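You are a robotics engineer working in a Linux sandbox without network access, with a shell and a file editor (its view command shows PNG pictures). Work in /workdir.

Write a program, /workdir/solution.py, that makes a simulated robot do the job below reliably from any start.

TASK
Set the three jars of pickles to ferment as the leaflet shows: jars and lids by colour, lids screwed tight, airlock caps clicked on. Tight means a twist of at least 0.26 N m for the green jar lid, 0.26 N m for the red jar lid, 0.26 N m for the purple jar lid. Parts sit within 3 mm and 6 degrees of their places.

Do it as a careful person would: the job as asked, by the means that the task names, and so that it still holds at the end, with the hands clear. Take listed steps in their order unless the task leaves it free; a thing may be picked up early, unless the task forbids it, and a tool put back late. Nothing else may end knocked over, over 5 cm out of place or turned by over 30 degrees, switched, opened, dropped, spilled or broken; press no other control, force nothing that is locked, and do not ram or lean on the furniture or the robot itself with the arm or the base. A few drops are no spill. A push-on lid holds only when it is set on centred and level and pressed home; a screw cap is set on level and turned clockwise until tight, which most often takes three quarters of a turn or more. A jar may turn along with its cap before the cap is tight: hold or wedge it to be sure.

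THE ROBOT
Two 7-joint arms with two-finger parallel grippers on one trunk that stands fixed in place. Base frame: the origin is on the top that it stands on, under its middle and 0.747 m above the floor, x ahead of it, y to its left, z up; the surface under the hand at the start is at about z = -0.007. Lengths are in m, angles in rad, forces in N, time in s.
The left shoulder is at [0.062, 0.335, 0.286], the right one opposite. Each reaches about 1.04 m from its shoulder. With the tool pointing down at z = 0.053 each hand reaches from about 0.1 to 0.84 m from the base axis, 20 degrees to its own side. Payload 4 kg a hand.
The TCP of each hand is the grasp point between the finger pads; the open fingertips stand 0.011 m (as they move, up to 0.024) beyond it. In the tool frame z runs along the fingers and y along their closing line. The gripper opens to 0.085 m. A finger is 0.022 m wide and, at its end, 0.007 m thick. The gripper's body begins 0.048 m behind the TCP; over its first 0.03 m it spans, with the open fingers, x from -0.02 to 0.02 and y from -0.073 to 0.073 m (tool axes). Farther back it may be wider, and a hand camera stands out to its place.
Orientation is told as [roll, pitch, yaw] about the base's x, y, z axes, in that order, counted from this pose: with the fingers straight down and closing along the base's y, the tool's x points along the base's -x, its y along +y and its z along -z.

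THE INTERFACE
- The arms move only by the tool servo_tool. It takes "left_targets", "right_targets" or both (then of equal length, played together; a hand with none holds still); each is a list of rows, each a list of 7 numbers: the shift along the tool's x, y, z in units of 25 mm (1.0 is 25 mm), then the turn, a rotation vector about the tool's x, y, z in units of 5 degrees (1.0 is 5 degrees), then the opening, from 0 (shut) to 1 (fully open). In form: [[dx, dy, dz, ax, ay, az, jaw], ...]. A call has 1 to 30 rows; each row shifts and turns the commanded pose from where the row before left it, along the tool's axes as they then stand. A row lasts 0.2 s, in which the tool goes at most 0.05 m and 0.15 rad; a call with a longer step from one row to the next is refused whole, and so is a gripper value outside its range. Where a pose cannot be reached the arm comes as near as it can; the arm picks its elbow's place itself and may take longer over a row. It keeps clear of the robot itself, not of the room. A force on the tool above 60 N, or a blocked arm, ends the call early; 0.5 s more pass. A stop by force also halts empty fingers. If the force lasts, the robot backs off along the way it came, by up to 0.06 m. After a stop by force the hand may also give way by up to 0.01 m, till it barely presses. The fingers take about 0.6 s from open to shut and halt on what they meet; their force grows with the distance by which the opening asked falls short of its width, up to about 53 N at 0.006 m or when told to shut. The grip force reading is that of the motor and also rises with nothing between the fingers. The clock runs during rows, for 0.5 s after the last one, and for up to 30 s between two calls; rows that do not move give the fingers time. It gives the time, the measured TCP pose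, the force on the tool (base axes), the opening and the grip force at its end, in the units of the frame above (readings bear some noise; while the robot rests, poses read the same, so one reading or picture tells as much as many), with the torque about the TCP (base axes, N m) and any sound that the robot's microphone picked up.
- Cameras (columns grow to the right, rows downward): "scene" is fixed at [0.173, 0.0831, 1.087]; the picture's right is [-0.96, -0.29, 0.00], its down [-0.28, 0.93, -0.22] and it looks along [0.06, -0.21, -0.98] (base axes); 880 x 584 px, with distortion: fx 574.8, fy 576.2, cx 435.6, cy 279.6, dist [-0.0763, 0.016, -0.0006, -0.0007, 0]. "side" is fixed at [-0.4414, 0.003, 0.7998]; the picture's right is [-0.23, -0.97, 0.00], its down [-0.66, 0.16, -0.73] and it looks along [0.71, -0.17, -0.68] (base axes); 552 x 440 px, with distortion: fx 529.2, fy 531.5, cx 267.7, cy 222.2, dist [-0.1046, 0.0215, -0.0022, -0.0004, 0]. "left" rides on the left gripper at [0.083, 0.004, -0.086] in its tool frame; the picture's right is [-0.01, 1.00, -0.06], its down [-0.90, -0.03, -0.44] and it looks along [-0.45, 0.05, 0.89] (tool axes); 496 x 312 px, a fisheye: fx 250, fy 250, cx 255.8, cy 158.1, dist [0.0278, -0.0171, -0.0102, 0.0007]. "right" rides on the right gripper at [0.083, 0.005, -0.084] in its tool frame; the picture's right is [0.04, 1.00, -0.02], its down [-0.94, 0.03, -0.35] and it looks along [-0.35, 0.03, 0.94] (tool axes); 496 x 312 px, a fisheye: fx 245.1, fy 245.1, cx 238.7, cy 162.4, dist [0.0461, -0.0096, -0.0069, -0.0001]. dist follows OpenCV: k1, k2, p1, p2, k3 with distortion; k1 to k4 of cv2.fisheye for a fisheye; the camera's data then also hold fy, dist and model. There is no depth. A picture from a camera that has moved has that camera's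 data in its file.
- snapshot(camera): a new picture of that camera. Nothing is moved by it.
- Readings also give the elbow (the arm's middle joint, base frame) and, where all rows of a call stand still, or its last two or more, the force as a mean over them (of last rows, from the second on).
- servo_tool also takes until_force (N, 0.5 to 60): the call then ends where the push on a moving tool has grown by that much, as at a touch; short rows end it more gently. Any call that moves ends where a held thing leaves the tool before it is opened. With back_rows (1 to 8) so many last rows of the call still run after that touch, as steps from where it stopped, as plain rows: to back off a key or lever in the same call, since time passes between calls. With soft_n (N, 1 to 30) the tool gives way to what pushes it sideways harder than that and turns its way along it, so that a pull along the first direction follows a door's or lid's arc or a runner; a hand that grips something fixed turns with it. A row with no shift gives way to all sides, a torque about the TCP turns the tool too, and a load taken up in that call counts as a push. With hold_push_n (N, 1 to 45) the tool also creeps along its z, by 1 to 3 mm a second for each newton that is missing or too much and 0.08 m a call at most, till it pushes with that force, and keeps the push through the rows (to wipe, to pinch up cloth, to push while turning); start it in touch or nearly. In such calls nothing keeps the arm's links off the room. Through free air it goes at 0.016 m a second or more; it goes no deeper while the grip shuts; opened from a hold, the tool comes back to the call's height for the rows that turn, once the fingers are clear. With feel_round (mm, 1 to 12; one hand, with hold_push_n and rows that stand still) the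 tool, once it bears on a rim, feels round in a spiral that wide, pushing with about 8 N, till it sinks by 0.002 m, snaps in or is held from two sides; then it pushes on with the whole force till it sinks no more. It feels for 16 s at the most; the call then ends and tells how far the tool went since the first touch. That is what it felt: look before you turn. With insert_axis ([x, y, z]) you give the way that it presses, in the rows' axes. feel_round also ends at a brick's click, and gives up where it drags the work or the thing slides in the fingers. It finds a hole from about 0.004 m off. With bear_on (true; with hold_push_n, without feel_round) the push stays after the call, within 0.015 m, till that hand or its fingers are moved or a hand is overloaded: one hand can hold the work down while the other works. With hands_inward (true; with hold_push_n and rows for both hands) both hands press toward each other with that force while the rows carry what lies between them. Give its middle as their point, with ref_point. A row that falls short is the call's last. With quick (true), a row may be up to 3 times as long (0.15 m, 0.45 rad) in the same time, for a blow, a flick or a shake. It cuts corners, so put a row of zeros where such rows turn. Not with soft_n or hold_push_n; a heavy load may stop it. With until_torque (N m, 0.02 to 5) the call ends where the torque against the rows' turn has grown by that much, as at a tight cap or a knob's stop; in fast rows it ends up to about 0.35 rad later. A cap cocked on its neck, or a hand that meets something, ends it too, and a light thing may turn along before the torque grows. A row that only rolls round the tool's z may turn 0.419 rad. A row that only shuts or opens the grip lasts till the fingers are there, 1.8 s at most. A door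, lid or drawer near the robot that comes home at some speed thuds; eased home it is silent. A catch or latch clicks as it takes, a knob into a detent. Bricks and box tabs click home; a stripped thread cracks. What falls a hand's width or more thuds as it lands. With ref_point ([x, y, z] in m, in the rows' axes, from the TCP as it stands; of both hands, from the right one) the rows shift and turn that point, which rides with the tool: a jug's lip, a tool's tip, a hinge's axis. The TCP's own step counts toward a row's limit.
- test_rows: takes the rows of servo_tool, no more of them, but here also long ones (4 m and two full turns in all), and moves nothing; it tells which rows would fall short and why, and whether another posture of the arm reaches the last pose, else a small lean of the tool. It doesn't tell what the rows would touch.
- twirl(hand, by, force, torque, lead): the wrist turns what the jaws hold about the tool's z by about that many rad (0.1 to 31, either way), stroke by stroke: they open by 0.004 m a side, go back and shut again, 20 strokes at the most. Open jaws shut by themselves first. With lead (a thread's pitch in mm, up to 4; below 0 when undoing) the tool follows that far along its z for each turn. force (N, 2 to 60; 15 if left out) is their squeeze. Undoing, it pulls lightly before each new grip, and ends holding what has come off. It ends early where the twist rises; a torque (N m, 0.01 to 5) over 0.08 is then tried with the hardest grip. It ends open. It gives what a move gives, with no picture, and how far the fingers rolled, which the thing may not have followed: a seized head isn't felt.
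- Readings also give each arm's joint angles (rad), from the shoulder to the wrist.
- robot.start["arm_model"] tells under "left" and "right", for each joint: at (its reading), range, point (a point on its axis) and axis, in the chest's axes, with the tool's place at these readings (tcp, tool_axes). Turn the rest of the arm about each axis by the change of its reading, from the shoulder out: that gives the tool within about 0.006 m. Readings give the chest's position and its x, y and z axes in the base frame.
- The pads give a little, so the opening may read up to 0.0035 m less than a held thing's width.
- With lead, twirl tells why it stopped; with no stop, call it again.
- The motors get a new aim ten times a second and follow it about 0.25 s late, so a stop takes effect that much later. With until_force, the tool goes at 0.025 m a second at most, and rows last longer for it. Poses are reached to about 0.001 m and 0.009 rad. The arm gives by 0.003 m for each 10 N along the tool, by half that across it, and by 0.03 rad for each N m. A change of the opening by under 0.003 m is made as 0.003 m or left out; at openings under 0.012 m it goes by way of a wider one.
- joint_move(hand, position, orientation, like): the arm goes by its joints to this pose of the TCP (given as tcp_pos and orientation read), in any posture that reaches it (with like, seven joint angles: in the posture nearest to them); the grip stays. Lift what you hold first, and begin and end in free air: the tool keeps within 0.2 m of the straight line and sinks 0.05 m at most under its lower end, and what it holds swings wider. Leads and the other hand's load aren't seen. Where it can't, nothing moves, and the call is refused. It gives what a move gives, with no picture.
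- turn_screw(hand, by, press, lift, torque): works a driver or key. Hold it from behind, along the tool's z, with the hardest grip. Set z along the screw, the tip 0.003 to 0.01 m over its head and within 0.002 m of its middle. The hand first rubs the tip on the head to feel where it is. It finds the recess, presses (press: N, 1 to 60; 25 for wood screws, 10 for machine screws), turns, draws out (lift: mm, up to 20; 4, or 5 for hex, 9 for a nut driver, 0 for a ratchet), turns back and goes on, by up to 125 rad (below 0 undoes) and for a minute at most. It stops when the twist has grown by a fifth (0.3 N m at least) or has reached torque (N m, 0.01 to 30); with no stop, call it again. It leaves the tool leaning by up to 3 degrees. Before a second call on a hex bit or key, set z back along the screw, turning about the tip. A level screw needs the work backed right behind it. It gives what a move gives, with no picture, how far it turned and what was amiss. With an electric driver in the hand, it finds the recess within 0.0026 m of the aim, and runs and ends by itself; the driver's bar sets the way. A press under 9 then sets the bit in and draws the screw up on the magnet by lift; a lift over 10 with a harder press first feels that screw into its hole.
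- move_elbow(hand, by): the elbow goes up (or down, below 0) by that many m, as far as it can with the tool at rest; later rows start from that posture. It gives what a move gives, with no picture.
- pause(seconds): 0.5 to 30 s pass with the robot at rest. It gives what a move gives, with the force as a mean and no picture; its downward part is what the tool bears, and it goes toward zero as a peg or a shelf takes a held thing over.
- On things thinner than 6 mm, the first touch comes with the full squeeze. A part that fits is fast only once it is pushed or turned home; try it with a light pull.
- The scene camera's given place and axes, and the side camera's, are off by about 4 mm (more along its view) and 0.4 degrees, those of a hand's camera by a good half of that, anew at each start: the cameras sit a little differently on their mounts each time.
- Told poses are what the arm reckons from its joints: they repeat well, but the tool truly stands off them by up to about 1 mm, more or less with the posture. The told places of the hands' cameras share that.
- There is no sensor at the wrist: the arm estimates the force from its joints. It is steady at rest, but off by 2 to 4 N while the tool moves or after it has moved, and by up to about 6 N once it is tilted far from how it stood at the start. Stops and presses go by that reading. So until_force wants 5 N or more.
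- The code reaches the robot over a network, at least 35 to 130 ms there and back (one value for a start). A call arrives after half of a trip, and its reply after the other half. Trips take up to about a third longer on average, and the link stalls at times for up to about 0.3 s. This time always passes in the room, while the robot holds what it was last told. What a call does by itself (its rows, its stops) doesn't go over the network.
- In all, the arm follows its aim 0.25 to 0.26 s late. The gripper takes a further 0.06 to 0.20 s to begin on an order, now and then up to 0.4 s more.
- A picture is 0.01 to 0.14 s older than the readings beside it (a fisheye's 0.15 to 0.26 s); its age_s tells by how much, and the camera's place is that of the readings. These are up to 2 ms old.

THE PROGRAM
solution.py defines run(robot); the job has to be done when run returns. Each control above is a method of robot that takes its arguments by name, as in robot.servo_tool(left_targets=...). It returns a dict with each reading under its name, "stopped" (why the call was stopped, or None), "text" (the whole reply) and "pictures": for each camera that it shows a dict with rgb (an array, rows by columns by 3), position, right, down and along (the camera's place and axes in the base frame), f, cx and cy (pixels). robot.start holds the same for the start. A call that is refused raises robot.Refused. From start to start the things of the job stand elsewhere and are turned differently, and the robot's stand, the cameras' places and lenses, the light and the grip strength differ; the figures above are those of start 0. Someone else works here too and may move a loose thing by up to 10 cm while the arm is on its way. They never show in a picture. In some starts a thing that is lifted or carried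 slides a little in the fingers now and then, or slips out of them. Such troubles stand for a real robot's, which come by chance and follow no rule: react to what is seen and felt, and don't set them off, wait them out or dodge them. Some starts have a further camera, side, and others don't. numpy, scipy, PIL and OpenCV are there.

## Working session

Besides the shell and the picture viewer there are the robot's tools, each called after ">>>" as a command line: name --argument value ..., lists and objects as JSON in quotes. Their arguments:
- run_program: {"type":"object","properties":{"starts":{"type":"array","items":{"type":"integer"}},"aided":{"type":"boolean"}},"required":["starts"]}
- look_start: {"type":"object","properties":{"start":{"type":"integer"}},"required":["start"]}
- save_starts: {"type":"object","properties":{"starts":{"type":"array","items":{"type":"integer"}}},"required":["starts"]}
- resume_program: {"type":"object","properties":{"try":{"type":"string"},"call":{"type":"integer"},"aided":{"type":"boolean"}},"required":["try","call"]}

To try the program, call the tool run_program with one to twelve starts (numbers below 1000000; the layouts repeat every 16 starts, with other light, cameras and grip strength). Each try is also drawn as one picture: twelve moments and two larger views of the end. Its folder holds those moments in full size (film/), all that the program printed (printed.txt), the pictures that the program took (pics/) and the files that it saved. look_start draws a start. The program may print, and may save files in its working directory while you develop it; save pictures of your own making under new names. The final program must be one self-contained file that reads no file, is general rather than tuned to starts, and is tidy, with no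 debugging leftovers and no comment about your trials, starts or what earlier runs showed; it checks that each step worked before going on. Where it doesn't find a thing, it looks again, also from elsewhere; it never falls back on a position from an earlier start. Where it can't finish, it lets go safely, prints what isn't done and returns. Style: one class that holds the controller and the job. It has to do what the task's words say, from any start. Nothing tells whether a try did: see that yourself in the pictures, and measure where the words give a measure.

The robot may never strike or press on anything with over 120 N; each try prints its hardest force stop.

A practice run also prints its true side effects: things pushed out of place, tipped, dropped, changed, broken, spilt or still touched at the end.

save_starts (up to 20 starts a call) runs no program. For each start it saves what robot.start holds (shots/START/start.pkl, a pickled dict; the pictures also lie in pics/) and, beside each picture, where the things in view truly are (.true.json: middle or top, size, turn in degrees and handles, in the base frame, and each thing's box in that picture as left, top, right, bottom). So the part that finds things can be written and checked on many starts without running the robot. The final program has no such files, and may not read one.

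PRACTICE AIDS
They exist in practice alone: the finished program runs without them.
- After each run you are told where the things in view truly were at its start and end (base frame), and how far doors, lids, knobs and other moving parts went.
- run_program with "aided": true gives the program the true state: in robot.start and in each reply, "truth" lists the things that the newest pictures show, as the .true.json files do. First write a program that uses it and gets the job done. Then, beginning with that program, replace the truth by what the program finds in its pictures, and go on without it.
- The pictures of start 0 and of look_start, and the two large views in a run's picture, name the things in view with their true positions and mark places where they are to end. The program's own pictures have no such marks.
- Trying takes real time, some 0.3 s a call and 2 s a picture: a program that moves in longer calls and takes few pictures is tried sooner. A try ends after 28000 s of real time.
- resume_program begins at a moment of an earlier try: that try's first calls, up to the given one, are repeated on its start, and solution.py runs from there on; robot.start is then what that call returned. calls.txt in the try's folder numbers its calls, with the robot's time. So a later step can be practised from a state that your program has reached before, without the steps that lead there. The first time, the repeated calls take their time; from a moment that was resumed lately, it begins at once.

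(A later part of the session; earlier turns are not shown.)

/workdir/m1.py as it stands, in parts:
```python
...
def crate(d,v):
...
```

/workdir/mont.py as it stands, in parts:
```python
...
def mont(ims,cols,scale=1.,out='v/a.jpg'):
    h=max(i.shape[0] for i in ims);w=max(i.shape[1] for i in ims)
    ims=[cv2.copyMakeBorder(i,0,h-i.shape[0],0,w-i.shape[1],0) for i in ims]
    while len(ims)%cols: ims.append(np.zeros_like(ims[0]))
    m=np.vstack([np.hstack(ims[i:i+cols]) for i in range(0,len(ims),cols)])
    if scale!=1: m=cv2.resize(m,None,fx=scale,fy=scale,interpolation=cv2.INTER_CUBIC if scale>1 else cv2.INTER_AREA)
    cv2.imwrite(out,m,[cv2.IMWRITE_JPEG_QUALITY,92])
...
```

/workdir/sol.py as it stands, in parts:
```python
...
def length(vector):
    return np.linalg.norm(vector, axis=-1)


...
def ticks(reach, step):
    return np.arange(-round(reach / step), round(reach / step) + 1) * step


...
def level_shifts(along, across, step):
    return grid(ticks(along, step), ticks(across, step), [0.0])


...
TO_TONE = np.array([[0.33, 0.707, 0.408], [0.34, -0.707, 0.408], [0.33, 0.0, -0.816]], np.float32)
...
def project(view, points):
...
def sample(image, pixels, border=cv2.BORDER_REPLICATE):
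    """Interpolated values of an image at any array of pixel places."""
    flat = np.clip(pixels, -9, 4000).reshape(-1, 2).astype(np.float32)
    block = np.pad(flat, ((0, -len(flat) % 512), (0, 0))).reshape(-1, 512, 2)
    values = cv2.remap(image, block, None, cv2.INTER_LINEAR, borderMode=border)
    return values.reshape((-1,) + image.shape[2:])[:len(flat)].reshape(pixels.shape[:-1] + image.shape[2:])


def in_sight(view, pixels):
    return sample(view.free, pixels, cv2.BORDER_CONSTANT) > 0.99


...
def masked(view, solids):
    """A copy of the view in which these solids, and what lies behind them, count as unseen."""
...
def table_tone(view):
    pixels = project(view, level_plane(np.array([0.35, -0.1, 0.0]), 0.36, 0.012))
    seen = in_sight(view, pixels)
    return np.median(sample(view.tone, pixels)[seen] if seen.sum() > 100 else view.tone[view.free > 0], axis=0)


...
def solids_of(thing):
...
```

>>> run_program --starts '[16,17,18,19,20,21,22,23,24,25,26,27]' --aided true

```text
start 16: the program ran to its end; ended at 177 s after 95 calls; force stops 0; side effects: none; picture: runs/009_start16/film.png
truly, at the start (base frame, m): cucumber pickle jar middle [0.113, -0.121, 0.049], turned 129.0 degrees; pickle press middle [0.412, -0.052, 0.007], turned -110.0 degrees; airlock middle [0.5, -0.365, 0.028], turned -67.0 degrees; pepper pickle jar middle [0.072, 0.146, 0.049], turned 14.0 degrees; pickle press middle [0.266, -0.176, 0.007], turned -33.0 degrees; airlock middle [0.547, -0.408, 0.028], turned 99.0 degrees; cabbage pickle jar middle [0.253, 0.053, 0.049], turned -90.0 degrees; pickle press middle [0.436, -0.303, 0.007], turned -44.0 degrees; airlock middle [0.511, -0.508, 0.021], turned 173.0 degrees; green jar lid middle [0.252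, -0.29, 0.008], turned 140.0 degrees; airlock cap middle [0.539, -0.219, -0.001], turned -54.0 degrees; red jar lid middle [0.333, -0.362, 0.008], turned -57.0 degrees; airlock cap middle [0.6, -0.295, -0.001], turned 142.0 degrees; purple jar lid middle [0.411, -0.451, 0.008], turned 48.0 degrees; airlock cap middle [0.665, -0.325, -0.001], turned -158.0 degrees; airlock stand middle [0.547, -0.408, 0.003], turned -43.0 degrees
truly, at the end (base frame, m): cucumber pickle jar middle [0.113, -0.121, 0.049], turned 129.0 degrees; pickle press middle [0.412, -0.052, 0.007], turned -110.0 degrees; airlock middle [0.5, -0.365, 0.028], turned -67.0 degrees; pepper pickle jar middle [0.072, 0.146, 0.049], turned 14.0 degrees; pickle press middle [0.266, -0.176, 0.007], turned -33.0 degrees; airlock middle [0.547, -0.408, 0.028], turned 99.0 degrees; cabbage pickle jar middle [0.253, 0.053, 0.049], turned -90.0 degrees; pickle press middle [0.436, -0.303, 0.007], turned -44.0 degrees; airlock middle [0.511, -0.508, 0.021], turned 173.0 degrees; green jar lid middle [0.252, -0.29, 0.008], turned 140.0 degrees; airlock cap middle [0.539, -0.219, -0.001], turned -54.0 degrees; red jar lid middle [0.333, -0.362, 0.008], turned -57.0 degrees; airlock cap middle [0.6, -0.295, -0.001], turned 142.0 degrees; purple jar lid middle [0.411, -0.451, 0.008], turned 48.0 degrees; airlock cap middle [0.665, -0.325, -0.001], turned -158.0 degrees
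parts [0, 0, 0] calls 95 pics 24 cpu 5

start 17: the program ran to its end; ended at 168 s after 88 calls; force stops 0; side effects: none; picture: runs/009_start17/film.png
truly, at the start (base frame, m): 
truly, at the end (base frame, m): cucumber pickle jar middle [0.174, -0.033, 0.049], turned -61.0 degrees; pickle press middle [0.26, -0.111, 0.011], turned 86.0 degrees; airlock middle [0.529, -0.176, 0.024], turned -34.0 degrees; pepper pickle jar middle [0.372, 0.224, 0.049], turned -98.0 degrees; pickle press middle [0.365, -0.271, 0.011], turned 40.0 degrees; airlock middle [0.513, -0.326, 0.024], turned -28.0 degrees; cabbage pickle jar middle [0.065, 0.193, 0.049], turned -140.0 degrees; pickle press middle [0.377, -0.367, 0.011], turned 148.0 degrees; airlock middle [0.677, -0.42, 0.024], turned 48.0 degrees; green jar lid middle [0.238, -0.275, 0.011], turned -57.0 degrees; airlock cap middle [0.551, -0.091, 0.003], turned 107.0 degrees; red jar lid middle [0.151, -0.179, 0.011], turned 165.0 degrees; airlock cap middle [0.548, -0.224, 0.003], turned -44.0 degrees; purple jar lid middle [0.297, -0.184, 0.011], turned -30.0 degrees; airlock cap middle [0.631, -0.197, 0.003], turned 175.0 degrees
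parts [0, 0, 0] calls 88 pics 22 cpu 5

start 18: the program ran to its end; ended at 182 s after 95 calls; force stops 0; side effects: none; picture: runs/009_start18/film.png
truly, at the start (base frame, m): cucumber pickle jar middle [0.156, 0.134, 0.05], turned -41.0 degrees; pickle press middle [0.5, 0.078, 0.009], turned -173.0 degrees; airlock middle [0.512, -0.324, 0.03], turned 18.0 degrees; pepper pickle jar middle [0.09, 0.066, 0.05], turned 128.0 degrees; pickle press middle [0.259, -0.212, 0.009], turned 75.0 degrees; airlock middle [0.559, -0.365, 0.03], turned -176.0 degrees; cabbage pickle jar middle [0.298, 0.143, 0.05], turned -173.0 degrees; pickle press middle [0.148, -0.06, 0.009], turned -115.0 degrees; airlock middle [0.512, -0.576, 0.024], turned 103.0 degrees; green jar lid middle [0.225, -0.142, 0.01], turned 137.0 degrees; airlock cap middle [0.541, -0.276, 0.001], turned 91.0 degrees; red jar lid middle [0.368, -0.393, 0.01], turned -31.0 degrees; airlock cap middle [0.62, -0.316, 0.001], turned -76.0 degrees; purple jar lid middle [0.358, -0.26, 0.01], turned 58.0 degrees; airlock cap middle [0.715, -0.429, 0.001], turned 30.0 degrees; airlock stand middle [0.559, -0.365, 0.005], turned -41.0 degrees
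truly, at the end (base frame, m): cucumber pickle jar middle [0.156, 0.134, 0.05], turned -41.0 degrees; pickle press middle [0.5, 0.078, 0.009], turned -173.0 degrees; airlock middle [0.512, -0.324, 0.03], turned 18.0 degrees; pepper pickle jar middle [0.09, 0.066, 0.05], turned 128.0 degrees; pickle press middle [0.259, -0.212, 0.009], turned 75.0 degrees; airlock middle [0.559, -0.365, 0.03], turned -176.0 degrees; cabbage pickle jar middle [0.298, 0.143, 0.05], turned -173.0 degrees; pickle press middle [0.148, -0.06, 0.009], turned -115.0 degrees; airlock middle [0.512, -0.576, 0.024], turned 103.0 degrees; green jar lid middle [0.225, -0.142, 0.01], turned 137.0 degrees; airlock cap middle [0.541, -0.276, 0.001], turned 91.0 degrees; red jar lid middle [0.368, -0.393, 0.01], turned -31.0 degrees; airlock cap middle [0.62, -0.316, 0.001], turned -76.0 degrees; purple jar lid middle [0.358, -0.26, 0.01], turned 58.0 degrees; airlock cap middle [0.715, -0.429, 0.001], turned 30.0 degrees
parts [0, 0, 0] calls 95 pics 24 cpu 5

start 19: the program ran to its end; ended at 186 s after 91 calls; force stops 0; side effects: none; picture: runs/009_start19/film.png
truly, at the start (base frame, m): cucumber pickle jar middle [0.253, 0.221, 0.046], turned -8.0 degrees; pickle press middle [0.512, -0.434, 0.007], turned -177.0 degrees; airlock middle [0.527, -0.286, 0.026], turned 85.0 degrees; pepper pickle jar middle [0.13, 0.118, 0.046], turned 139.0 degrees; pickle press middle [0.178, -0.151, 0.007], turned 57.0 degrees; airlock middle [0.56, -0.336, 0.026], turned 82.0 degrees; cabbage pickle jar middle [0.235, -0.1, 0.046], turned -91.0 degrees; pickle press middle [0.314, 0.02, 0.007], turned -4.0 degrees; airlock middle [0.779, -0.306, 0.02], turned 30.0 degrees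; green jar lid middle [0.326, -0.197, 0.007], turned 56.0 degrees; airlock cap middle [0.602, -0.162, -0.001], turned -17.0 degrees; red jar lid middle [0.334, -0.382, 0.007], turned -32.0 degrees; airlock cap middle [0.635, -0.27, -0.001], turned -22.0 degrees; purple jar lid middle [0.391, -0.435, 0.007], turned 84.0 degrees; airlock cap middle [0.744, -0.22, -0.001], turned -120.0 degrees; airlock stand middle [0.56, -0.336, 0.003], turned -56.0 degrees
truly, at the end (base frame, m): cucumber pickle jar middle [0.253, 0.221, 0.046], turned -8.0 degrees; pickle press middle [0.512, -0.434, 0.007], turned -177.0 degrees; airlock middle [0.527, -0.286, 0.026], turned 85.0 degrees; pepper pickle jar middle [0.13, 0.118, 0.046], turned 139.0 degrees; pickle press middle [0.178, -0.151, 0.007], turned 57.0 degrees; airlock middle [0.56, -0.336, 0.026], turned 82.0 degrees; cabbage pickle jar middle [0.235, -0.1, 0.046], turned -91.0 degrees; pickle press middle [0.314, 0.02, 0.007], turned -4.0 degrees; airlock middle [0.779, -0.306, 0.02], turned 30.0 degrees; green jar lid middle [0.326, -0.197, 0.007], turned 56.0 degrees; airlock cap middle [0.602, -0.162, -0.001], turned -17.0 degrees; red jar lid middle [0.334, -0.382, 0.007], turned -32.0 degrees; airlock cap middle [0.635, -0.27, -0.001], turned -22.0 degrees; purple jar lid middle [0.391, -0.435, 0.007], turned 84.0 degrees; airlock cap middle [0.744, -0.22, -0.001], turned -120.0 degrees
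parts [0, 0, 0] calls 91 pics 23 cpu 5

start 20: the program ran to its end; ended at 171 s after 95 calls; force stops 0; side effects: none; picture: runs/009_start20/film.png
truly, at the start (base frame, m): cucumber pickle jar middle [0.232, 0.063, 0.05], turned -22.0 degrees; pickle press middle [0.077, -0.212, 0.009], turned 95.0 degrees; airlock middle [0.558, -0.439, 0.023], turned 12.0 degrees; pepper pickle jar middle [0.343, 0.038, 0.05], turned -19.0 degrees; pickle press middle [0.118, 0.067, 0.009], turned 177.0 degrees; airlock middle [0.593, -0.506, 0.023], turned 53.0 degrees; cabbage pickle jar middle [0.243, -0.118, 0.05], turned 126.0 degrees; pickle press middle [0.157, -0.203, 0.009], turned -58.0 degrees; airlock middle [0.781, -0.453, 0.023], turned 125.0 degrees; green jar lid middle [0.416, -0.4, 0.009], turned 40.0 degrees; airlock cap middle [0.611, -0.27, 0.0], turned -51.0 degrees; red jar lid middle [0.352, -0.274, 0.009], turned -50.0 degrees; airlock cap middle [0.642, -0.319, 0.0], turned -66.0 degrees; purple jar lid middle [0.437, -0.495, 0.009], turned 79.0 degrees; airlock cap middle [0.799, -0.371, 0.0], turned 175.0 degrees; pickle batch leaflet middle [0.666, -0.053, 0.12], turned -30.0 degrees
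truly, at the end (base frame, m): cucumber pickle jar middle [0.232, 0.063, 0.05], turned -22.0 degrees; pickle press middle [0.077, -0.212, 0.009], turned 95.0 degrees; airlock middle [0.558, -0.439, 0.023], turned 12.0 degrees; pepper pickle jar middle [0.343, 0.038, 0.05], turned -19.0 degrees; pickle press middle [0.118, 0.067, 0.009], turned 177.0 degrees; airlock middle [0.593, -0.506, 0.023], turned 53.0 degrees; cabbage pickle jar middle [0.243, -0.118, 0.05], turned 126.0 degrees; pickle press middle [0.157, -0.203, 0.009], turned -58.0 degrees; airlock middle [0.781, -0.453, 0.023], turned 125.0 degrees; green jar lid middle [0.416, -0.4, 0.009], turned 40.0 degrees; airlock cap middle [0.611, -0.27, 0.0], turned -51.0 degrees; red jar lid middle [0.352, -0.274, 0.009], turned -50.0 degrees; airlock cap middle [0.642, -0.319, 0.0], turned -66.0 degrees; purple jar lid middle [0.437, -0.495, 0.009], turned 79.0 degrees; airlock cap middle [0.799, -0.371, 0.0], turned 175.0 degrees
parts [0, 0, 0] calls 95 pics 24 cpu 5

start 21: the program ran to its end; ended at 204 s after 97 calls; force stops 0; side effects: none; picture: runs/009_start21/film.png
truly, at the start (base frame, m): cucumber pickle jar middle [0.142, 0.028, 0.044], turned 5.0 degrees; pickle press middle [0.604, -0.081, 0.004], turned 70.0 degrees; airlock middle [0.671, -0.006, 0.018], turned -172.0 degrees; pepper pickle jar middle [0.255, 0.113, 0.044], turned 25.0 degrees; pickle press middle [0.607, 0.009, 0.004], turned -89.0 degrees; airlock middle [0.829, 0.006, 0.018], turned -166.0 degrees; cabbage pickle jar middle [0.109, -0.081, 0.044], turned 119.0 degrees; pickle press middle [0.432, -0.067, 0.004], turned -20.0 degrees; airlock middle [0.867, -0.068, 0.018], turned 115.0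 degrees; green jar lid middle [0.47, -0.142, 0.005], turned -3.0 degrees; airlock cap middle [0.691, 0.179, -0.004], turned -57.0 degrees; red jar lid middle [0.373, -0.19, 0.005], turned 10.0 degrees; airlock cap middle [0.759, 0.186, -0.004], turned 20.0 degrees; purple jar lid middle [0.78, -0.055, 0.005], turned -78.0 degrees; airlock cap middle [0.832, 0.157, -0.004], turned -166.0 degrees; pickle batch leaflet middle [0.584, 0.338, 0.131], turned 11.0 degrees
truly, at the end (base frame, m): cucumber pickle jar middle [0.142, 0.028, 0.044], turned 5.0 degrees; pickle press middle [0.604, -0.081, 0.004], turned 70.0 degrees; airlock middle [0.671, -0.006, 0.018], turned -172.0 degrees; pepper pickle jar middle [0.255, 0.113, 0.044], turned 25.0 degrees; pickle press middle [0.607, 0.009, 0.004], turned -89.0 degrees; airlock middle [0.829, 0.006, 0.018], turned -166.0 degrees; cabbage pickle jar middle [0.109, -0.081, 0.044], turned 119.0 degrees; pickle press middle [0.432, -0.067, 0.004], turned -20.0 degrees; airlock middle [0.867, -0.068, 0.018], turned 115.0 degrees; green jar lid middle [0.47, -0.142, 0.005], turned -3.0 degrees; airlock cap middle [0.691, 0.179, -0.004], turned -57.0 degrees; red jar lid middle [0.373, -0.19, 0.005], turned 10.0 degrees; airlock cap middle [0.759, 0.186, -0.004], turned 20.0 degrees; purple jar lid middle [0.78, -0.055, 0.005], turned -78.0 degrees; airlock cap middle [0.832, 0.157, -0.004], turned -166.0 degrees
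parts [0, 0, 0] calls 97 pics 24 cpu 5

start 22: the program ran to its end; ended at 194 s after 94 calls; force stops 0; side effects: none; picture: runs/009_start22/film.png
truly, at the start (base frame, m): cucumber pickle jar middle [0.159, 0.019, 0.042], turned 55.0 degrees; pickle press middle [0.26, -0.185, 0.004], turned 60.0 degrees; airlock middle [0.637, -0.037, 0.023], turned -120.0 degrees; pepper pickle jar middle [0.102, 0.204, 0.042], turned 170.0 degrees; pickle press middle [0.692, -0.208, 0.004], turned 130.0 degrees; airlock middle [0.694, -0.047, 0.023], turned -60.0 degrees; cabbage pickle jar middle [0.235, 0.203, 0.042], turned -62.0 degrees; pickle press middle [0.545, -0.059, 0.004], turned -175.0 degrees; airlock middle [0.79, -0.005, 0.017], turned -175.0 degrees; green jar lid middle [0.427, -0.109, 0.005], turned -89.0 degrees; airlock cap middle [0.636, 0.083, -0.003], turned 164.0 degrees; red jar lid middle [0.325, 0.2, 0.005], turned -64.0 degrees; airlock cap middle [0.64, 0.028, -0.003], turned -16.0 degrees; purple jar lid middle [0.545, -0.227, 0.005], turned 73.0 degrees; airlock cap middle [0.846, 0.086, -0.003], turned -161.0 degrees; pickle batch leaflet middle [0.668, 0.241, 0.12], turned -5.0 degrees
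truly, at the end (base frame, m): cucumber pickle jar middle [0.159, 0.019, 0.042], turned 55.0 degrees; pickle press middle [0.26, -0.185, 0.004], turned 60.0 degrees; airlock middle [0.637, -0.037, 0.023], turned -120.0 degrees; pepper pickle jar middle [0.102, 0.204, 0.042], turned 170.0 degrees; pickle press middle [0.692, -0.208, 0.004], turned 130.0 degrees; airlock middle [0.694, -0.047, 0.023], turned -60.0 degrees; cabbage pickle jar middle [0.235, 0.203, 0.042], turned -62.0 degrees; pickle press middle [0.545, -0.059, 0.004], turned -175.0 degrees; airlock middle [0.79, -0.005, 0.017], turned -175.0 degrees; green jar lid middle [0.427, -0.109, 0.005], turned -89.0 degrees; airlock cap middle [0.636, 0.083, -0.003], turned 164.0 degrees; red jar lid middle [0.325, 0.2, 0.005], turned -64.0 degrees; airlock cap middle [0.64, 0.028, -0.003], turned -16.0 degrees; purple jar lid middle [0.545, -0.227, 0.005], turned 73.0 degrees; airlock cap middle [0.846, 0.086, -0.003], turned -161.0 degrees
parts [0, 0, 0] calls 94 pics 24 cpu 5

start 23: the program ran to its end; ended at 170 s after 92 calls; force stops 0; side effects: none; picture: runs/009_start23/film.png
truly, at the start (base frame, m): cucumber pickle jar middle [0.191, -0.064, 0.05], turned -118.0 degrees; pickle press middle [0.166, 0.064, 0.009], turned 42.0 degrees; airlock middle [0.483, -0.31, 0.023], turned -104.0 degrees; pepper pickle jar middle [0.27, 0.357, 0.05], turned -41.0 degrees; pickle press middle [0.418, -0.246, 0.009], turned 52.0 degrees; airlock middle [0.565, -0.38, 0.023], turned -112.0 degrees; cabbage pickle jar middle [0.339, 0.189, 0.05], turned 128.0 degrees; pickle press middle [0.547, -0.096, 0.009], turned -45.0 degrees; airlock middle [0.641, -0.257, 0.023],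 turned 137.0 degrees; green jar lid middle [0.364, -0.326, 0.009], turned 24.0 degrees; airlock cap middle [0.625, -0.108, 0.001], turned -139.0 degrees; red jar lid middle [0.195, -0.151, 0.009], turned 90.0 degrees; airlock cap middle [0.57, -0.166, 0.001], turned 172.0 degrees; purple jar lid middle [0.45, -0.401, 0.009], turned -95.0 degrees; airlock cap middle [0.698, -0.284, 0.001], turned -70.0 degrees; airlock stand middle [0.599, -0.299, 0.005], turned -47.0 degrees
truly, at the end (base frame, m): cucumber pickle jar middle [0.191, -0.064, 0.05], turned -118.0 degrees; pickle press middle [0.166, 0.064, 0.009], turned 42.0 degrees; airlock middle [0.483, -0.31, 0.023], turned -104.0 degrees; pepper pickle jar middle [0.27, 0.357, 0.05], turned -41.0 degrees; pickle press middle [0.418, -0.246, 0.009], turned 52.0 degrees; airlock middle [0.565, -0.38, 0.023], turned -112.0 degrees; cabbage pickle jar middle [0.339, 0.189, 0.05], turned 128.0 degrees; pickle press middle [0.547, -0.096, 0.009], turned -45.0 degrees; airlock middle [0.641, -0.257, 0.023], turned 137.0 degrees; green jar lid middle [0.364, -0.326, 0.009], turned 24.0 degrees; airlock cap middle [0.625, -0.108, 0.001], turned -139.0 degrees; red jar lid middle [0.195, -0.151, 0.009], turned 90.0 degrees; airlock cap middle [0.57, -0.166, 0.001], turned 172.0 degrees; purple jar lid middle [0.45, -0.401, 0.009], turned -95.0 degrees; airlock cap middle [0.698, -0.284, 0.001], turned -70.0 degrees
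parts [0, 0, 0] calls 92 pics 23 cpu 5

start 24: the program ran to its end; ended at 167 s after 90 calls; force stops 0; side effects: none; picture: runs/009_start24/film.png
truly, at the start (base frame, m): cucumber pickle jar middle [0.47, 0.118, 0.043], turned -30.0 degrees; pickle press middle [0.559, -0.465, 0.005], turned -137.0 degrees; airlock middle [0.597, -0.27, 0.005], turned -40.0 degrees; pepper pickle jar middle [0.268, -0.188, 0.043], turned 31.0 degrees; pickle press middle [0.142, -0.056, 0.005], turned -134.0 degrees; airlock middle [0.577, -0.406, 0.005], turned -36.0 degrees; cabbage pickle jar middle [0.078, 0.07, 0.043], turned 59.0 degrees; pickle press middle [0.397, -0.437, 0.005], turned -166.0 degrees; airlock middle [0.703, -0.456, 0.005], turned -127.0 degrees; green jar lid middle [0.402, -0.277, 0.005], turned -20.0 degrees; airlock cap middle [0.636, -0.234, -0.003], turned 157.0 degrees; red jar lid middle [0.493, -0.374, 0.005], turned -14.0 degrees; airlock cap middle [0.721, -0.353, -0.003], turned -10.0 degrees; purple jar lid middle [0.275, -0.301, 0.005], turned -146.0 degrees; airlock cap middle [0.739, -0.498, -0.003], turned 135.0 degrees; airlock stand middle [0.611, -0.365, 0.001], turned -40.0 degrees
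truly, at the end (base frame, m): cucumber pickle jar middle [0.47, 0.118, 0.043], turned -30.0 degrees; pickle press middle [0.559, -0.465, 0.005], turned -137.0 degrees; airlock middle [0.597, -0.27, 0.005], turned -40.0 degrees; pepper pickle jar middle [0.268, -0.188, 0.043], turned 31.0 degrees; pickle press middle [0.142, -0.056, 0.005], turned -134.0 degrees; airlock middle [0.577, -0.406, 0.005], turned -36.0 degrees; cabbage pickle jar middle [0.078, 0.07, 0.043], turned 59.0 degrees; pickle press middle [0.397, -0.437, 0.005], turned -166.0 degrees; airlock middle [0.703, -0.456, 0.005], turned -127.0 degrees; green jar lid middle [0.402, -0.277, 0.005], turned -20.0 degrees; airlock cap middle [0.636, -0.234, -0.003], turned 157.0 degrees; red jar lid middle [0.493, -0.374, 0.005], turned -14.0 degrees; airlock cap middle [0.721, -0.353, -0.003], turned -10.0 degrees; purple jar lid middle [0.275, -0.301, 0.005], turned -146.0 degrees; airlock cap middle [0.739, -0.498, -0.003], turned 135.0 degrees
parts [0, 0, 0] calls 90 pics 23 cpu 7

start 25: the program ran to its end; ended at 190 s after 92 calls; force stops 0; side effects: none; picture: runs/009_start25/film.png
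truly, at the start (base frame, m): cucumber pickle jar middle [0.101, 0.034, 0.051], turned -151.0 degrees; pickle press middle [0.218, 0.022, 0.012], turned -152.0 degrees; airlock middle [0.711, 0.019, 0.031], turned -66.0 degrees; pepper pickle jar middle [0.206, 0.205, 0.051], turned 121.0 degrees; pickle press middle [0.196, -0.141, 0.012], turned -179.0 degrees; airlock middle [0.819, 0.061, 0.025], turned 36.0 degrees; cabbage pickle jar middle [0.35, -0.066, 0.051], turned -45.0 degrees; pickle press middle [0.655, 0.145, 0.012], turned -7.0 degrees; airlock middle [0.743, 0.097, 0.025], turned 72.0 degrees; green jar lid middle [0.536, -0.075, 0.012], turned 170.0 degrees; airlock cap middle [0.554, 0.154, 0.004], turned -58.0 degrees; red jar lid middle [0.637, -0.191, 0.012], turned 123.0 degrees; airlock cap middle [0.759, 0.182, 0.004], turned 51.0 degrees; purple jar lid middle [0.608, -0.067, 0.012], turned -30.0 degrees; airlock cap middle [0.839, 0.201, 0.004], turned 168.0 degrees; pickle batch leaflet middle [0.592, 0.348, 0.134], turned 4.0 degrees
truly, at the end (base frame, m): cucumber pickle jar middle [0.101, 0.034, 0.051], turned -151.0 degrees; pickle press middle [0.218, 0.022, 0.012], turned -152.0 degrees; airlock middle [0.711, 0.019, 0.031], turned -66.0 degrees; pepper pickle jar middle [0.206, 0.205, 0.051], turned 121.0 degrees; pickle press middle [0.196, -0.141, 0.012], turned -179.0 degrees; airlock middle [0.819, 0.061, 0.025], turned 36.0 degrees; cabbage pickle jar middle [0.35, -0.066, 0.051], turned -45.0 degrees; pickle press middle [0.655, 0.145, 0.012], turned -7.0 degrees; airlock middle [0.743, 0.097, 0.025], turned 72.0 degrees; green jar lid middle [0.536, -0.075, 0.012], turned 170.0 degrees; airlock cap middle [0.554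, 0.154, 0.004], turned -58.0 degrees; red jar lid middle [0.637, -0.191, 0.012], turned 123.0 degrees; airlock cap middle [0.759, 0.182, 0.004], turned 51.0 degrees; purple jar lid middle [0.608, -0.067, 0.012], turned -30.0 degrees; airlock cap middle [0.839, 0.201, 0.004], turned 168.0 degrees
parts [0, 0, 0] calls 92 pics 23 cpu 5

start 26: the program ran to its end; ended at 161 s after 91 calls; force stops 0; side effects: none; picture: runs/009_start26/film.png
truly, at the start (base frame, m): cucumber pickle jar middle [0.129, 0.045, 0.046], turned 80.0 degrees; pickle press middle [0.195, -0.142, 0.008], turned -142.0 degrees; airlock middle [0.489, -0.371, 0.027], turned -162.0 degrees; pepper pickle jar middle [0.344, 0.048, 0.046], turned -19.0 degrees; pickle press middle [0.386, -0.314, 0.008], turned -62.0 degrees; airlock middle [0.532, -0.411, 0.027], turned 73.0 degrees; cabbage pickle jar middle [0.051, -0.176, 0.046], turned -87.0 degrees; pickle press middle [0.286, -0.192, 0.008], turned 2.0 degrees; airlock middle [0.605, -0.413, 0.021], turned 131.0 degrees; green jar lid middle [0.38, -0.396, 0.008], turned 59.0 degrees; airlock cap middle [0.552, -0.233, 0.0], turned -124.0 degrees; red jar lid middle [0.222, -0.259, 0.008], turned -47.0 degrees; airlock cap middle [0.579, -0.331, 0.0], turned 13.0 degrees; purple jar lid middle [0.399, -0.508, 0.008], turned -131.0 degrees; airlock cap middle [0.667, -0.396, 0.0], turned 14.0 degrees; airlock stand middle [0.532, -0.411, 0.004], turned -44.0 degrees
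truly, at the end (base frame, m): cucumber pickle jar middle [0.129, 0.045, 0.046], turned 80.0 degrees; pickle press middle [0.195, -0.142, 0.008], turned -142.0 degrees; airlock middle [0.489, -0.371, 0.027], turned -162.0 degrees; pepper pickle jar middle [0.344, 0.048, 0.046], turned -19.0 degrees; pickle press middle [0.386, -0.314, 0.008], turned -62.0 degrees; airlock middle [0.532, -0.411, 0.027], turned 73.0 degrees; cabbage pickle jar middle [0.051, -0.176, 0.046], turned -87.0 degrees; pickle press middle [0.286, -0.192, 0.008], turned 2.0 degrees; airlock middle [0.605, -0.413, 0.021], turned 131.0 degrees; green jar lid middle [0.38, -0.396, 0.008], turned 59.0 degrees; airlock cap middle [0.552, -0.233, 0.0], turned -124.0 degrees; red jar lid middle [0.222, -0.259, 0.008], turned -47.0 degrees; airlock cap middle [0.579, -0.331, 0.0], turned 13.0 degrees; purple jar lid middle [0.399, -0.508, 0.008], turned -131.0 degrees; airlock cap middle [0.667, -0.396, 0.0], turned 14.0 degrees
parts [0, 0, 0] calls 91 pics 23 cpu 5

start 27: the program ran to its end; ended at 169 s after 91 calls; force stops 0; side effects: none; picture: runs/009_start27/film.png
truly, at the start (base frame, m): cucumber pickle jar middle [0.073, 0.174, 0.048], turned -28.0 degrees; pickle press middle [0.202, -0.121, 0.009], turned 70.0 degrees; airlock middle [0.469, -0.241, 0.023], turned -158.0 degrees; pepper pickle jar middle [0.378, 0.056, 0.048], turned -65.0 degrees; pickle press middle [0.455, -0.008, 0.009], turned -156.0 degrees; airlock middle [0.597, -0.332, 0.029], turned 99.0 degrees; cabbage pickle jar middle [0.32, 0.199, 0.048], turned 31.0 degrees; pickle press middle [0.43, -0.414, 0.009], turned 55.0 degrees; airlock middle [0.647, -0.316, 0.023], turned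 111.0 degrees; green jar lid middle [0.418, -0.281, 0.01], turned -47.0 degrees; airlock cap middle [0.479, -0.342, 0.002], turned -37.0 degrees; red jar lid middle [0.261, -0.353, 0.01], turned -24.0 degrees; airlock cap middle [0.601, -0.209, 0.002], turned -70.0 degrees; purple jar lid middle [0.281, -0.157, 0.01], turned -50.0 degrees; airlock cap middle [0.761, -0.358, 0.002], turned -123.0 degrees; airlock stand middle [0.597, -0.332, 0.006], turned -63.0 degrees
truly, at the end (base frame, m): cucumber pickle jar middle [0.073, 0.174, 0.048], turned -28.0 degrees; pickle press middle [0.202, -0.121, 0.009], turned 70.0 degrees; airlock middle [0.469, -0.241, 0.023], turned -158.0 degrees; pepper pickle jar middle [0.378, 0.056, 0.048], turned -65.0 degrees; pickle press middle [0.455, -0.008, 0.009], turned -156.0 degrees; airlock middle [0.597, -0.332, 0.029], turned 99.0 degrees; cabbage pickle jar middle [0.32, 0.199, 0.048], turned 31.0 degrees; pickle press middle [0.43, -0.414, 0.009], turned 55.0 degrees; airlock middle [0.647, -0.316, 0.023], turned 111.0 degrees; green jar lid middle [0.418, -0.281, 0.01], turned -47.0 degrees; airlock cap middle [0.479, -0.342, 0.002], turned -37.0 degrees; red jar lid middle [0.261, -0.353, 0.01], turned -24.0 degrees; airlock cap middle [0.601, -0.209, 0.002], turned -70.0 degrees; purple jar lid middle [0.281, -0.157, 0.01], turned -50.0 degrees; airlock cap middle [0.761, -0.358, 0.002], turned -123.0 degrees
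parts [0, 0, 0] calls 91 pics 23 cpu 5
```

```bash
cd /workdir; cat >> dv.py <<'E'
def load(run):
    V,EV=pickle.load(open(f'/workdir/runs/{run}/log.pkl','rb'));return V,EV
def getview(V,i,free=None,p=None,R=None):
    e=V[i];rgb=cv2.imdecode(e['png'],1);v=Record(**e['view']);v.rgb=rgb;v.cam=e['cam'];v.tag=e['tag'];v.truth=e['truth']
    v.tone=np.log(cv2.GaussianBlur(rgb.astype(np.float32),(0,0),.7)+14)@TO_TONE
    v.free=np.unpackbits(e['free'] if free is None else free)[:rgb.shape[0]*rgb.shape[1]].reshape(rgb.shape[:2]).astype(np.float32)
    if p is not None: v.p,v.R=p,R
    return v
def surveys(run):
    V,EV=load(run)
    return [Record(views=[getview(V,i,None,p,R) for i,p,R in e[1]],crate=e[2],leaflet=e[3],stacks=e[4],run=run) for e in EV if e[0]=='detect']
E
for i in $(seq 16 27); do echo $i $(grep measure_crate runs/009_start$i/trace.txt | sed -n '2p;4p' | sed -e 's/.*crate \[/[/' -e 's/tilt\[[^]]*\]//' -e 's/moved \[[^]]*\]//'); grep '!!\|REFUSED\|as far as' runs/009_start$i/trace.txt; done; cat mont.py
```

```text
16 [ 368.8 -134.5 9.8] yaw-51.8 sc0.999 su0.93 se0.91 mount [ 3.6 1.3 -3.1 0.3 0.3 -2.2] [ 367.6 -135. 9. ] yaw-51.8 sc0.999 su0.95 se0.85 mount [-0.7 1.2 1.3 -1.7 -1.7 -3. ]
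17 [347.3 -46.9 12.9] yaw-42.7 sc0.927 su0.95 se0.91 mount [ 2.7 1.7 -1.3 -2. -0.1 0.3] [347.5 -45.8 13.6] yaw-43.0 sc0.930 su0.96 se0.89 mount [-0.8 0.1 -0.7 -0.5 -2.7 2.2]
18 [ 399.5 -118.9 11.5] yaw-48.8 sc0.986 su0.95 se0.85 mount [ 1.8 -0.1 6.2 1.7 -3.2 -0.3] [ 400.1 -118.7 11.4] yaw-48.7 sc0.985 su0.95 se0.86 mount [ 0.6 -0.8 3. 0.8 0.1 -1. ]
19 [ 414.3 -117.8 9. ] yaw-41.6 sc0.936 su0.97 se0.87 mount [ 0.4 1.8 1.6 -3.3 -4.1 -2.2] [ 414.2 -117.5 9. ] yaw-41.6 sc0.936 su0.98 se0.85 mount [ 1.1 0.1 -0.8 -4.8 -3.7 -0.4]
20 [ 427.5 -145. 11.2] yaw-44.5 sc1.010 su0.94 se0.87 mount [ 3.4 0.8 -2.4 -1.8 -3.7 2.1] [ 428.7 -144.3 11.7] yaw-44.3 sc1.008 su0.98 se0.88 mount [-0.3 2.7 -0.9 -2.3 -5.2 0.4]
21 [452.8 84.1 6.5] yaw6.2 sc0.968 su0.98 se0.91 mount [ 2.2 -1.8 -0.9 -1.2 -2.6 2.2] [452.6 83.5 6.1] yaw5.9 sc0.966 su0.98 se0.89 mount [ 2.2 1.4 -3. -2.3 -8. 2.8]
22 [422.1 30. 6.1] yaw-5.8 sc0.921 su0.98 se0.93 mount [ 2.1 0.4 -1.9 -4.9 -6.7 0.9] [422.3 30.2 6.1] yaw-5.5 sc0.921 su0.97 se0.87 mount [ 0.8 -0.9 0.6 -1.2 -3.4 -0.3]
23 [376.9 -58.9 11.6] yaw-38.4 sc0.992 su0.98 se0.90 mount [ 1.5 -1.5 -4.2 0.7 -6.1 0.7] [376.7 -58.8 11.5] yaw-38.5 sc0.991 su0.92 se0.88 mount [ 0.9 2. -1.2 0.5 -2.1 0.4]
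24 [ 418.9 -152.4 6.9] yaw-41.8 sc0.930 su0.94 se0.85 mount [ 2.1 -0.5 1.2 -0.4 0.4 -0.7] [ 419.7 -152.7 7.4] yaw-41.9 sc0.927 su0.97 se0.89 mount [-0.8 0.9 1.1 -0.8 -5.3 -1.6]
25 [457.8 75.5 13.7] yaw3.2 sc0.949 su0.96 se0.89 mount [ 2.4 0.6 1.5 -2.7 -6. 1.6] [460.2 75.2 13.5] yaw3.0 sc0.949 su0.97 se0.85 mount [-1.6 0.3 2.4 -2.4 -6. 1.9]
26 [ 364.3 -174.1 9.3] yaw-42.6 sc0.932 su0.98 se0.90 mount [ 0.5 -0.6 -0.9 -1.4 -5.4 1. ] [ 365.4 -175. 9.6] yaw-42.7 sc0.933 su0.98 se0.87 mount [ 0.6 1.2 0.1 1.7 -3.7 2.8]
27 [384.6 -81.4 11.6] yaw-43.9 sc0.933 su0.97 se0.86 mount [ 2.5 4.4 -0.8 -0. -1.9 -0.7] [383.3 -81.8 11.5] yaw-44.1 sc0.933 su0.94 se0.86 mount [-1.6 -1.2 4.8 4.7 -3.3 -1.5]
import sys,cv2,numpy as np,glob
def mont(ims,cols,scale=1.,out='v/a.jpg'):
    h=max(i.shape[0] for i in ims);w=max(i.shape[1] for i in ims)
    ims=[cv2.copyMakeBorder(i,0,h-i.shape[0],0,w-i.shape[1],0) for i in ims]
    while len(ims)%cols: ims.append(np.zeros_like(ims[0]))
    m=np.vstack([np.hstack(ims[i:i+cols]) for i in range(0,len(ims),cols)])
    if scale!=1: m=cv2.resize(m,None,fx=scale,fy=scale,interpolation=cv2.INTER_CUBIC if scale>1 else cv2.INTER_AREA)
    cv2.imwrite(out,m,[cv2.IMWRITE_JPEG_QUALITY,92])
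if __name__=='__main__':
    mont([cv2.imread(f) for f in sys.argv[3:]],int(sys.argv[1]),float(sys.argv[2]))
```

```bash
cd /workdir && python3 - <<'E'
from dv import *
ims=[]
for i in range(16,28):
    S=surveys(f'009_start{i}')[0]
    t=S.crate.p+S.crate.R@[.3,-.1,0]
    v=min([v for v in S.views if 'survey' in v.tag and v.cam!='scene'],key=lambda v:length((v.p-t)[:2]))
    ims.append((v.rgb[...,::-1]*(.6+.4*v.free[...,None])).astype(np.uint8))
mont(ims,3,1.)
E
```

```text
(no output)
```

View /workdir/v/a.jpg

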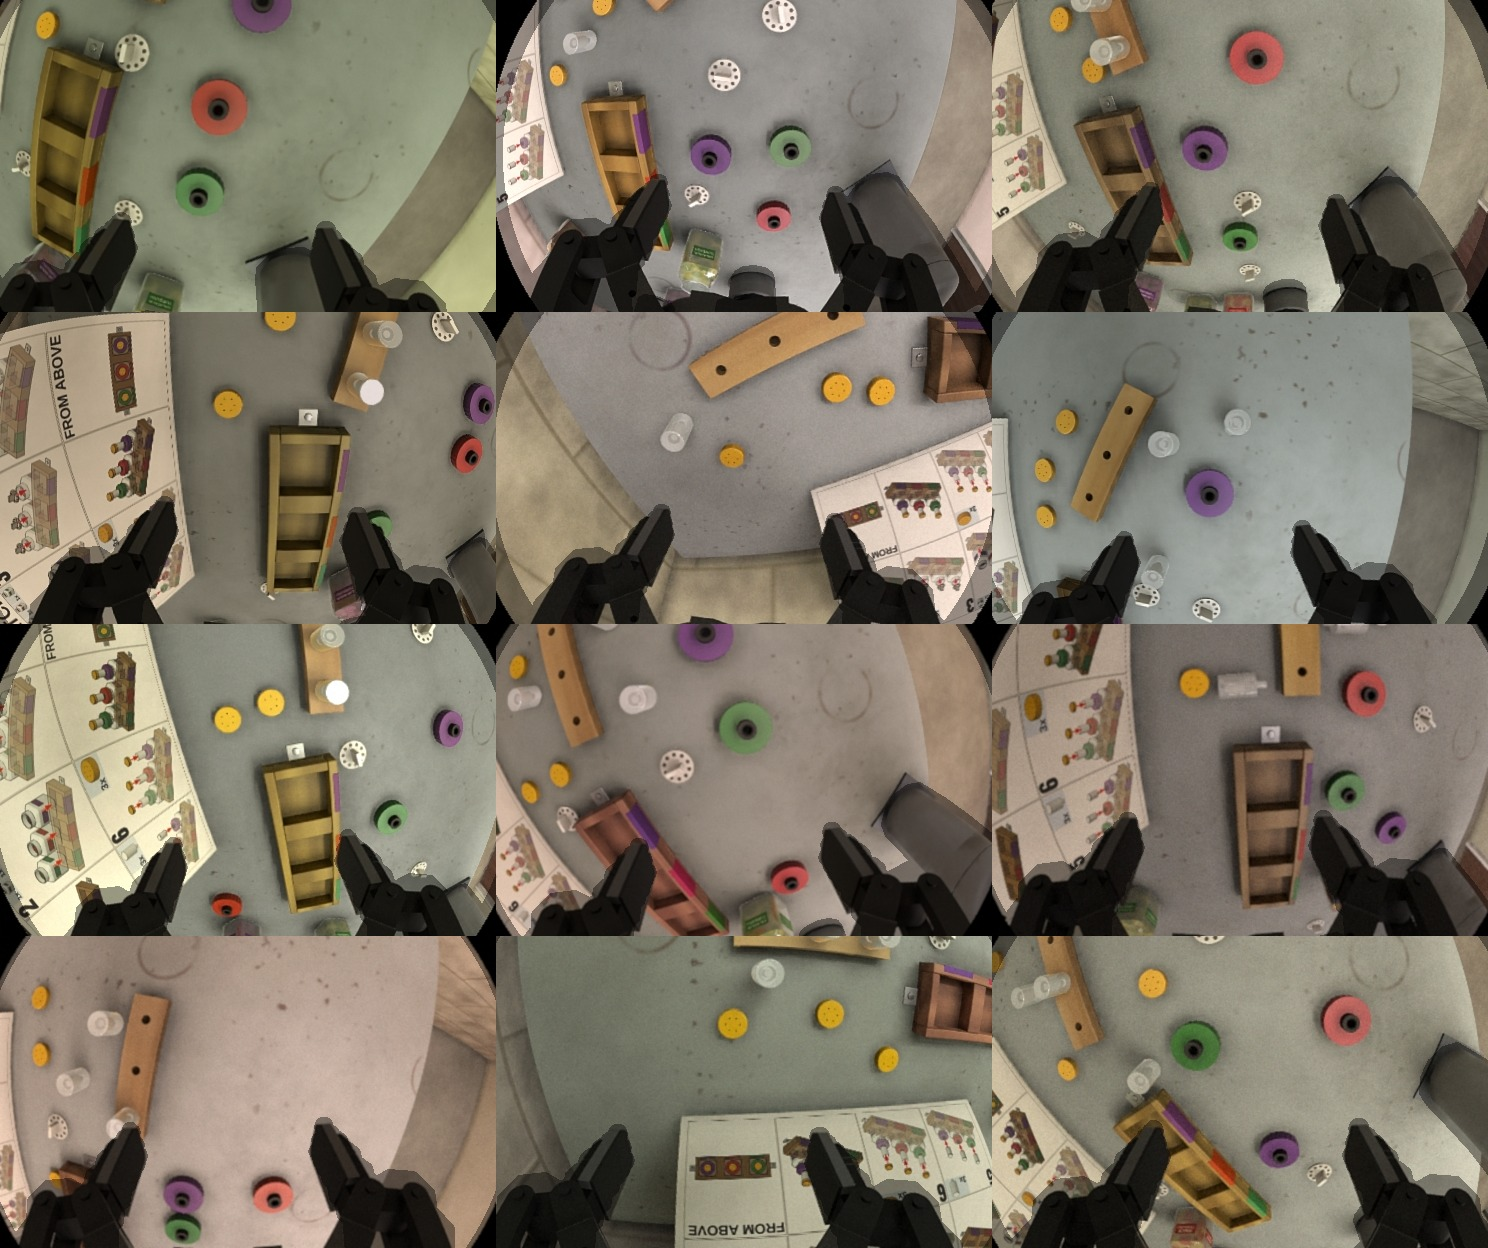

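```bash
cd /workdir && cat > d1.py <<'E'
from dv import *
def mosaic(S,z,step=.002):
    c=S.crate
    plane=c.p+(level_shifts(.56,.38,step)+z*Z).reshape(len(ticks(.56,step)),-1,3)@c.R.T
    tot=0;W=0
    for v in S.views:
        if v.cam=='scene': continue
        v=masked(v,solids_of(S.leaflet))
        px=project(v,plane);s=plane-v.p
        w=in_sight(v,px)*(s[...,2]/length(s))**6
        tot=tot+w[...,None]*(sample(v.tone,px)-table_tone(v));W=W+w
    return tot/(W[...,None]+1e-9),W
def torgb(t): return np.clip(np.exp(t@np.linalg.inv(TO_TONE))*135-14,0,255).astype(np.uint8)[...,::-1]
if __name__=='__main__':
  ims=[]
  for i in (25,27,24):
    S=surveys(f'009_start{i}')[0]
    for z in (.012,.055):
        m,W=mosaic(S,z);ims.append(np.ascontiguousarray(torgb(m).transpose(1,0,2)[::-1]))
    ims.append(np.ascontiguousarray(cv2.applyColorMap(np.clip(W*60,0,255).astype(np.uint8).T[::-1],cv2.COLORMAP_JET)))
  mont(ims,3,1.)
E
python3 d1.py
```

```text
(no output)
```

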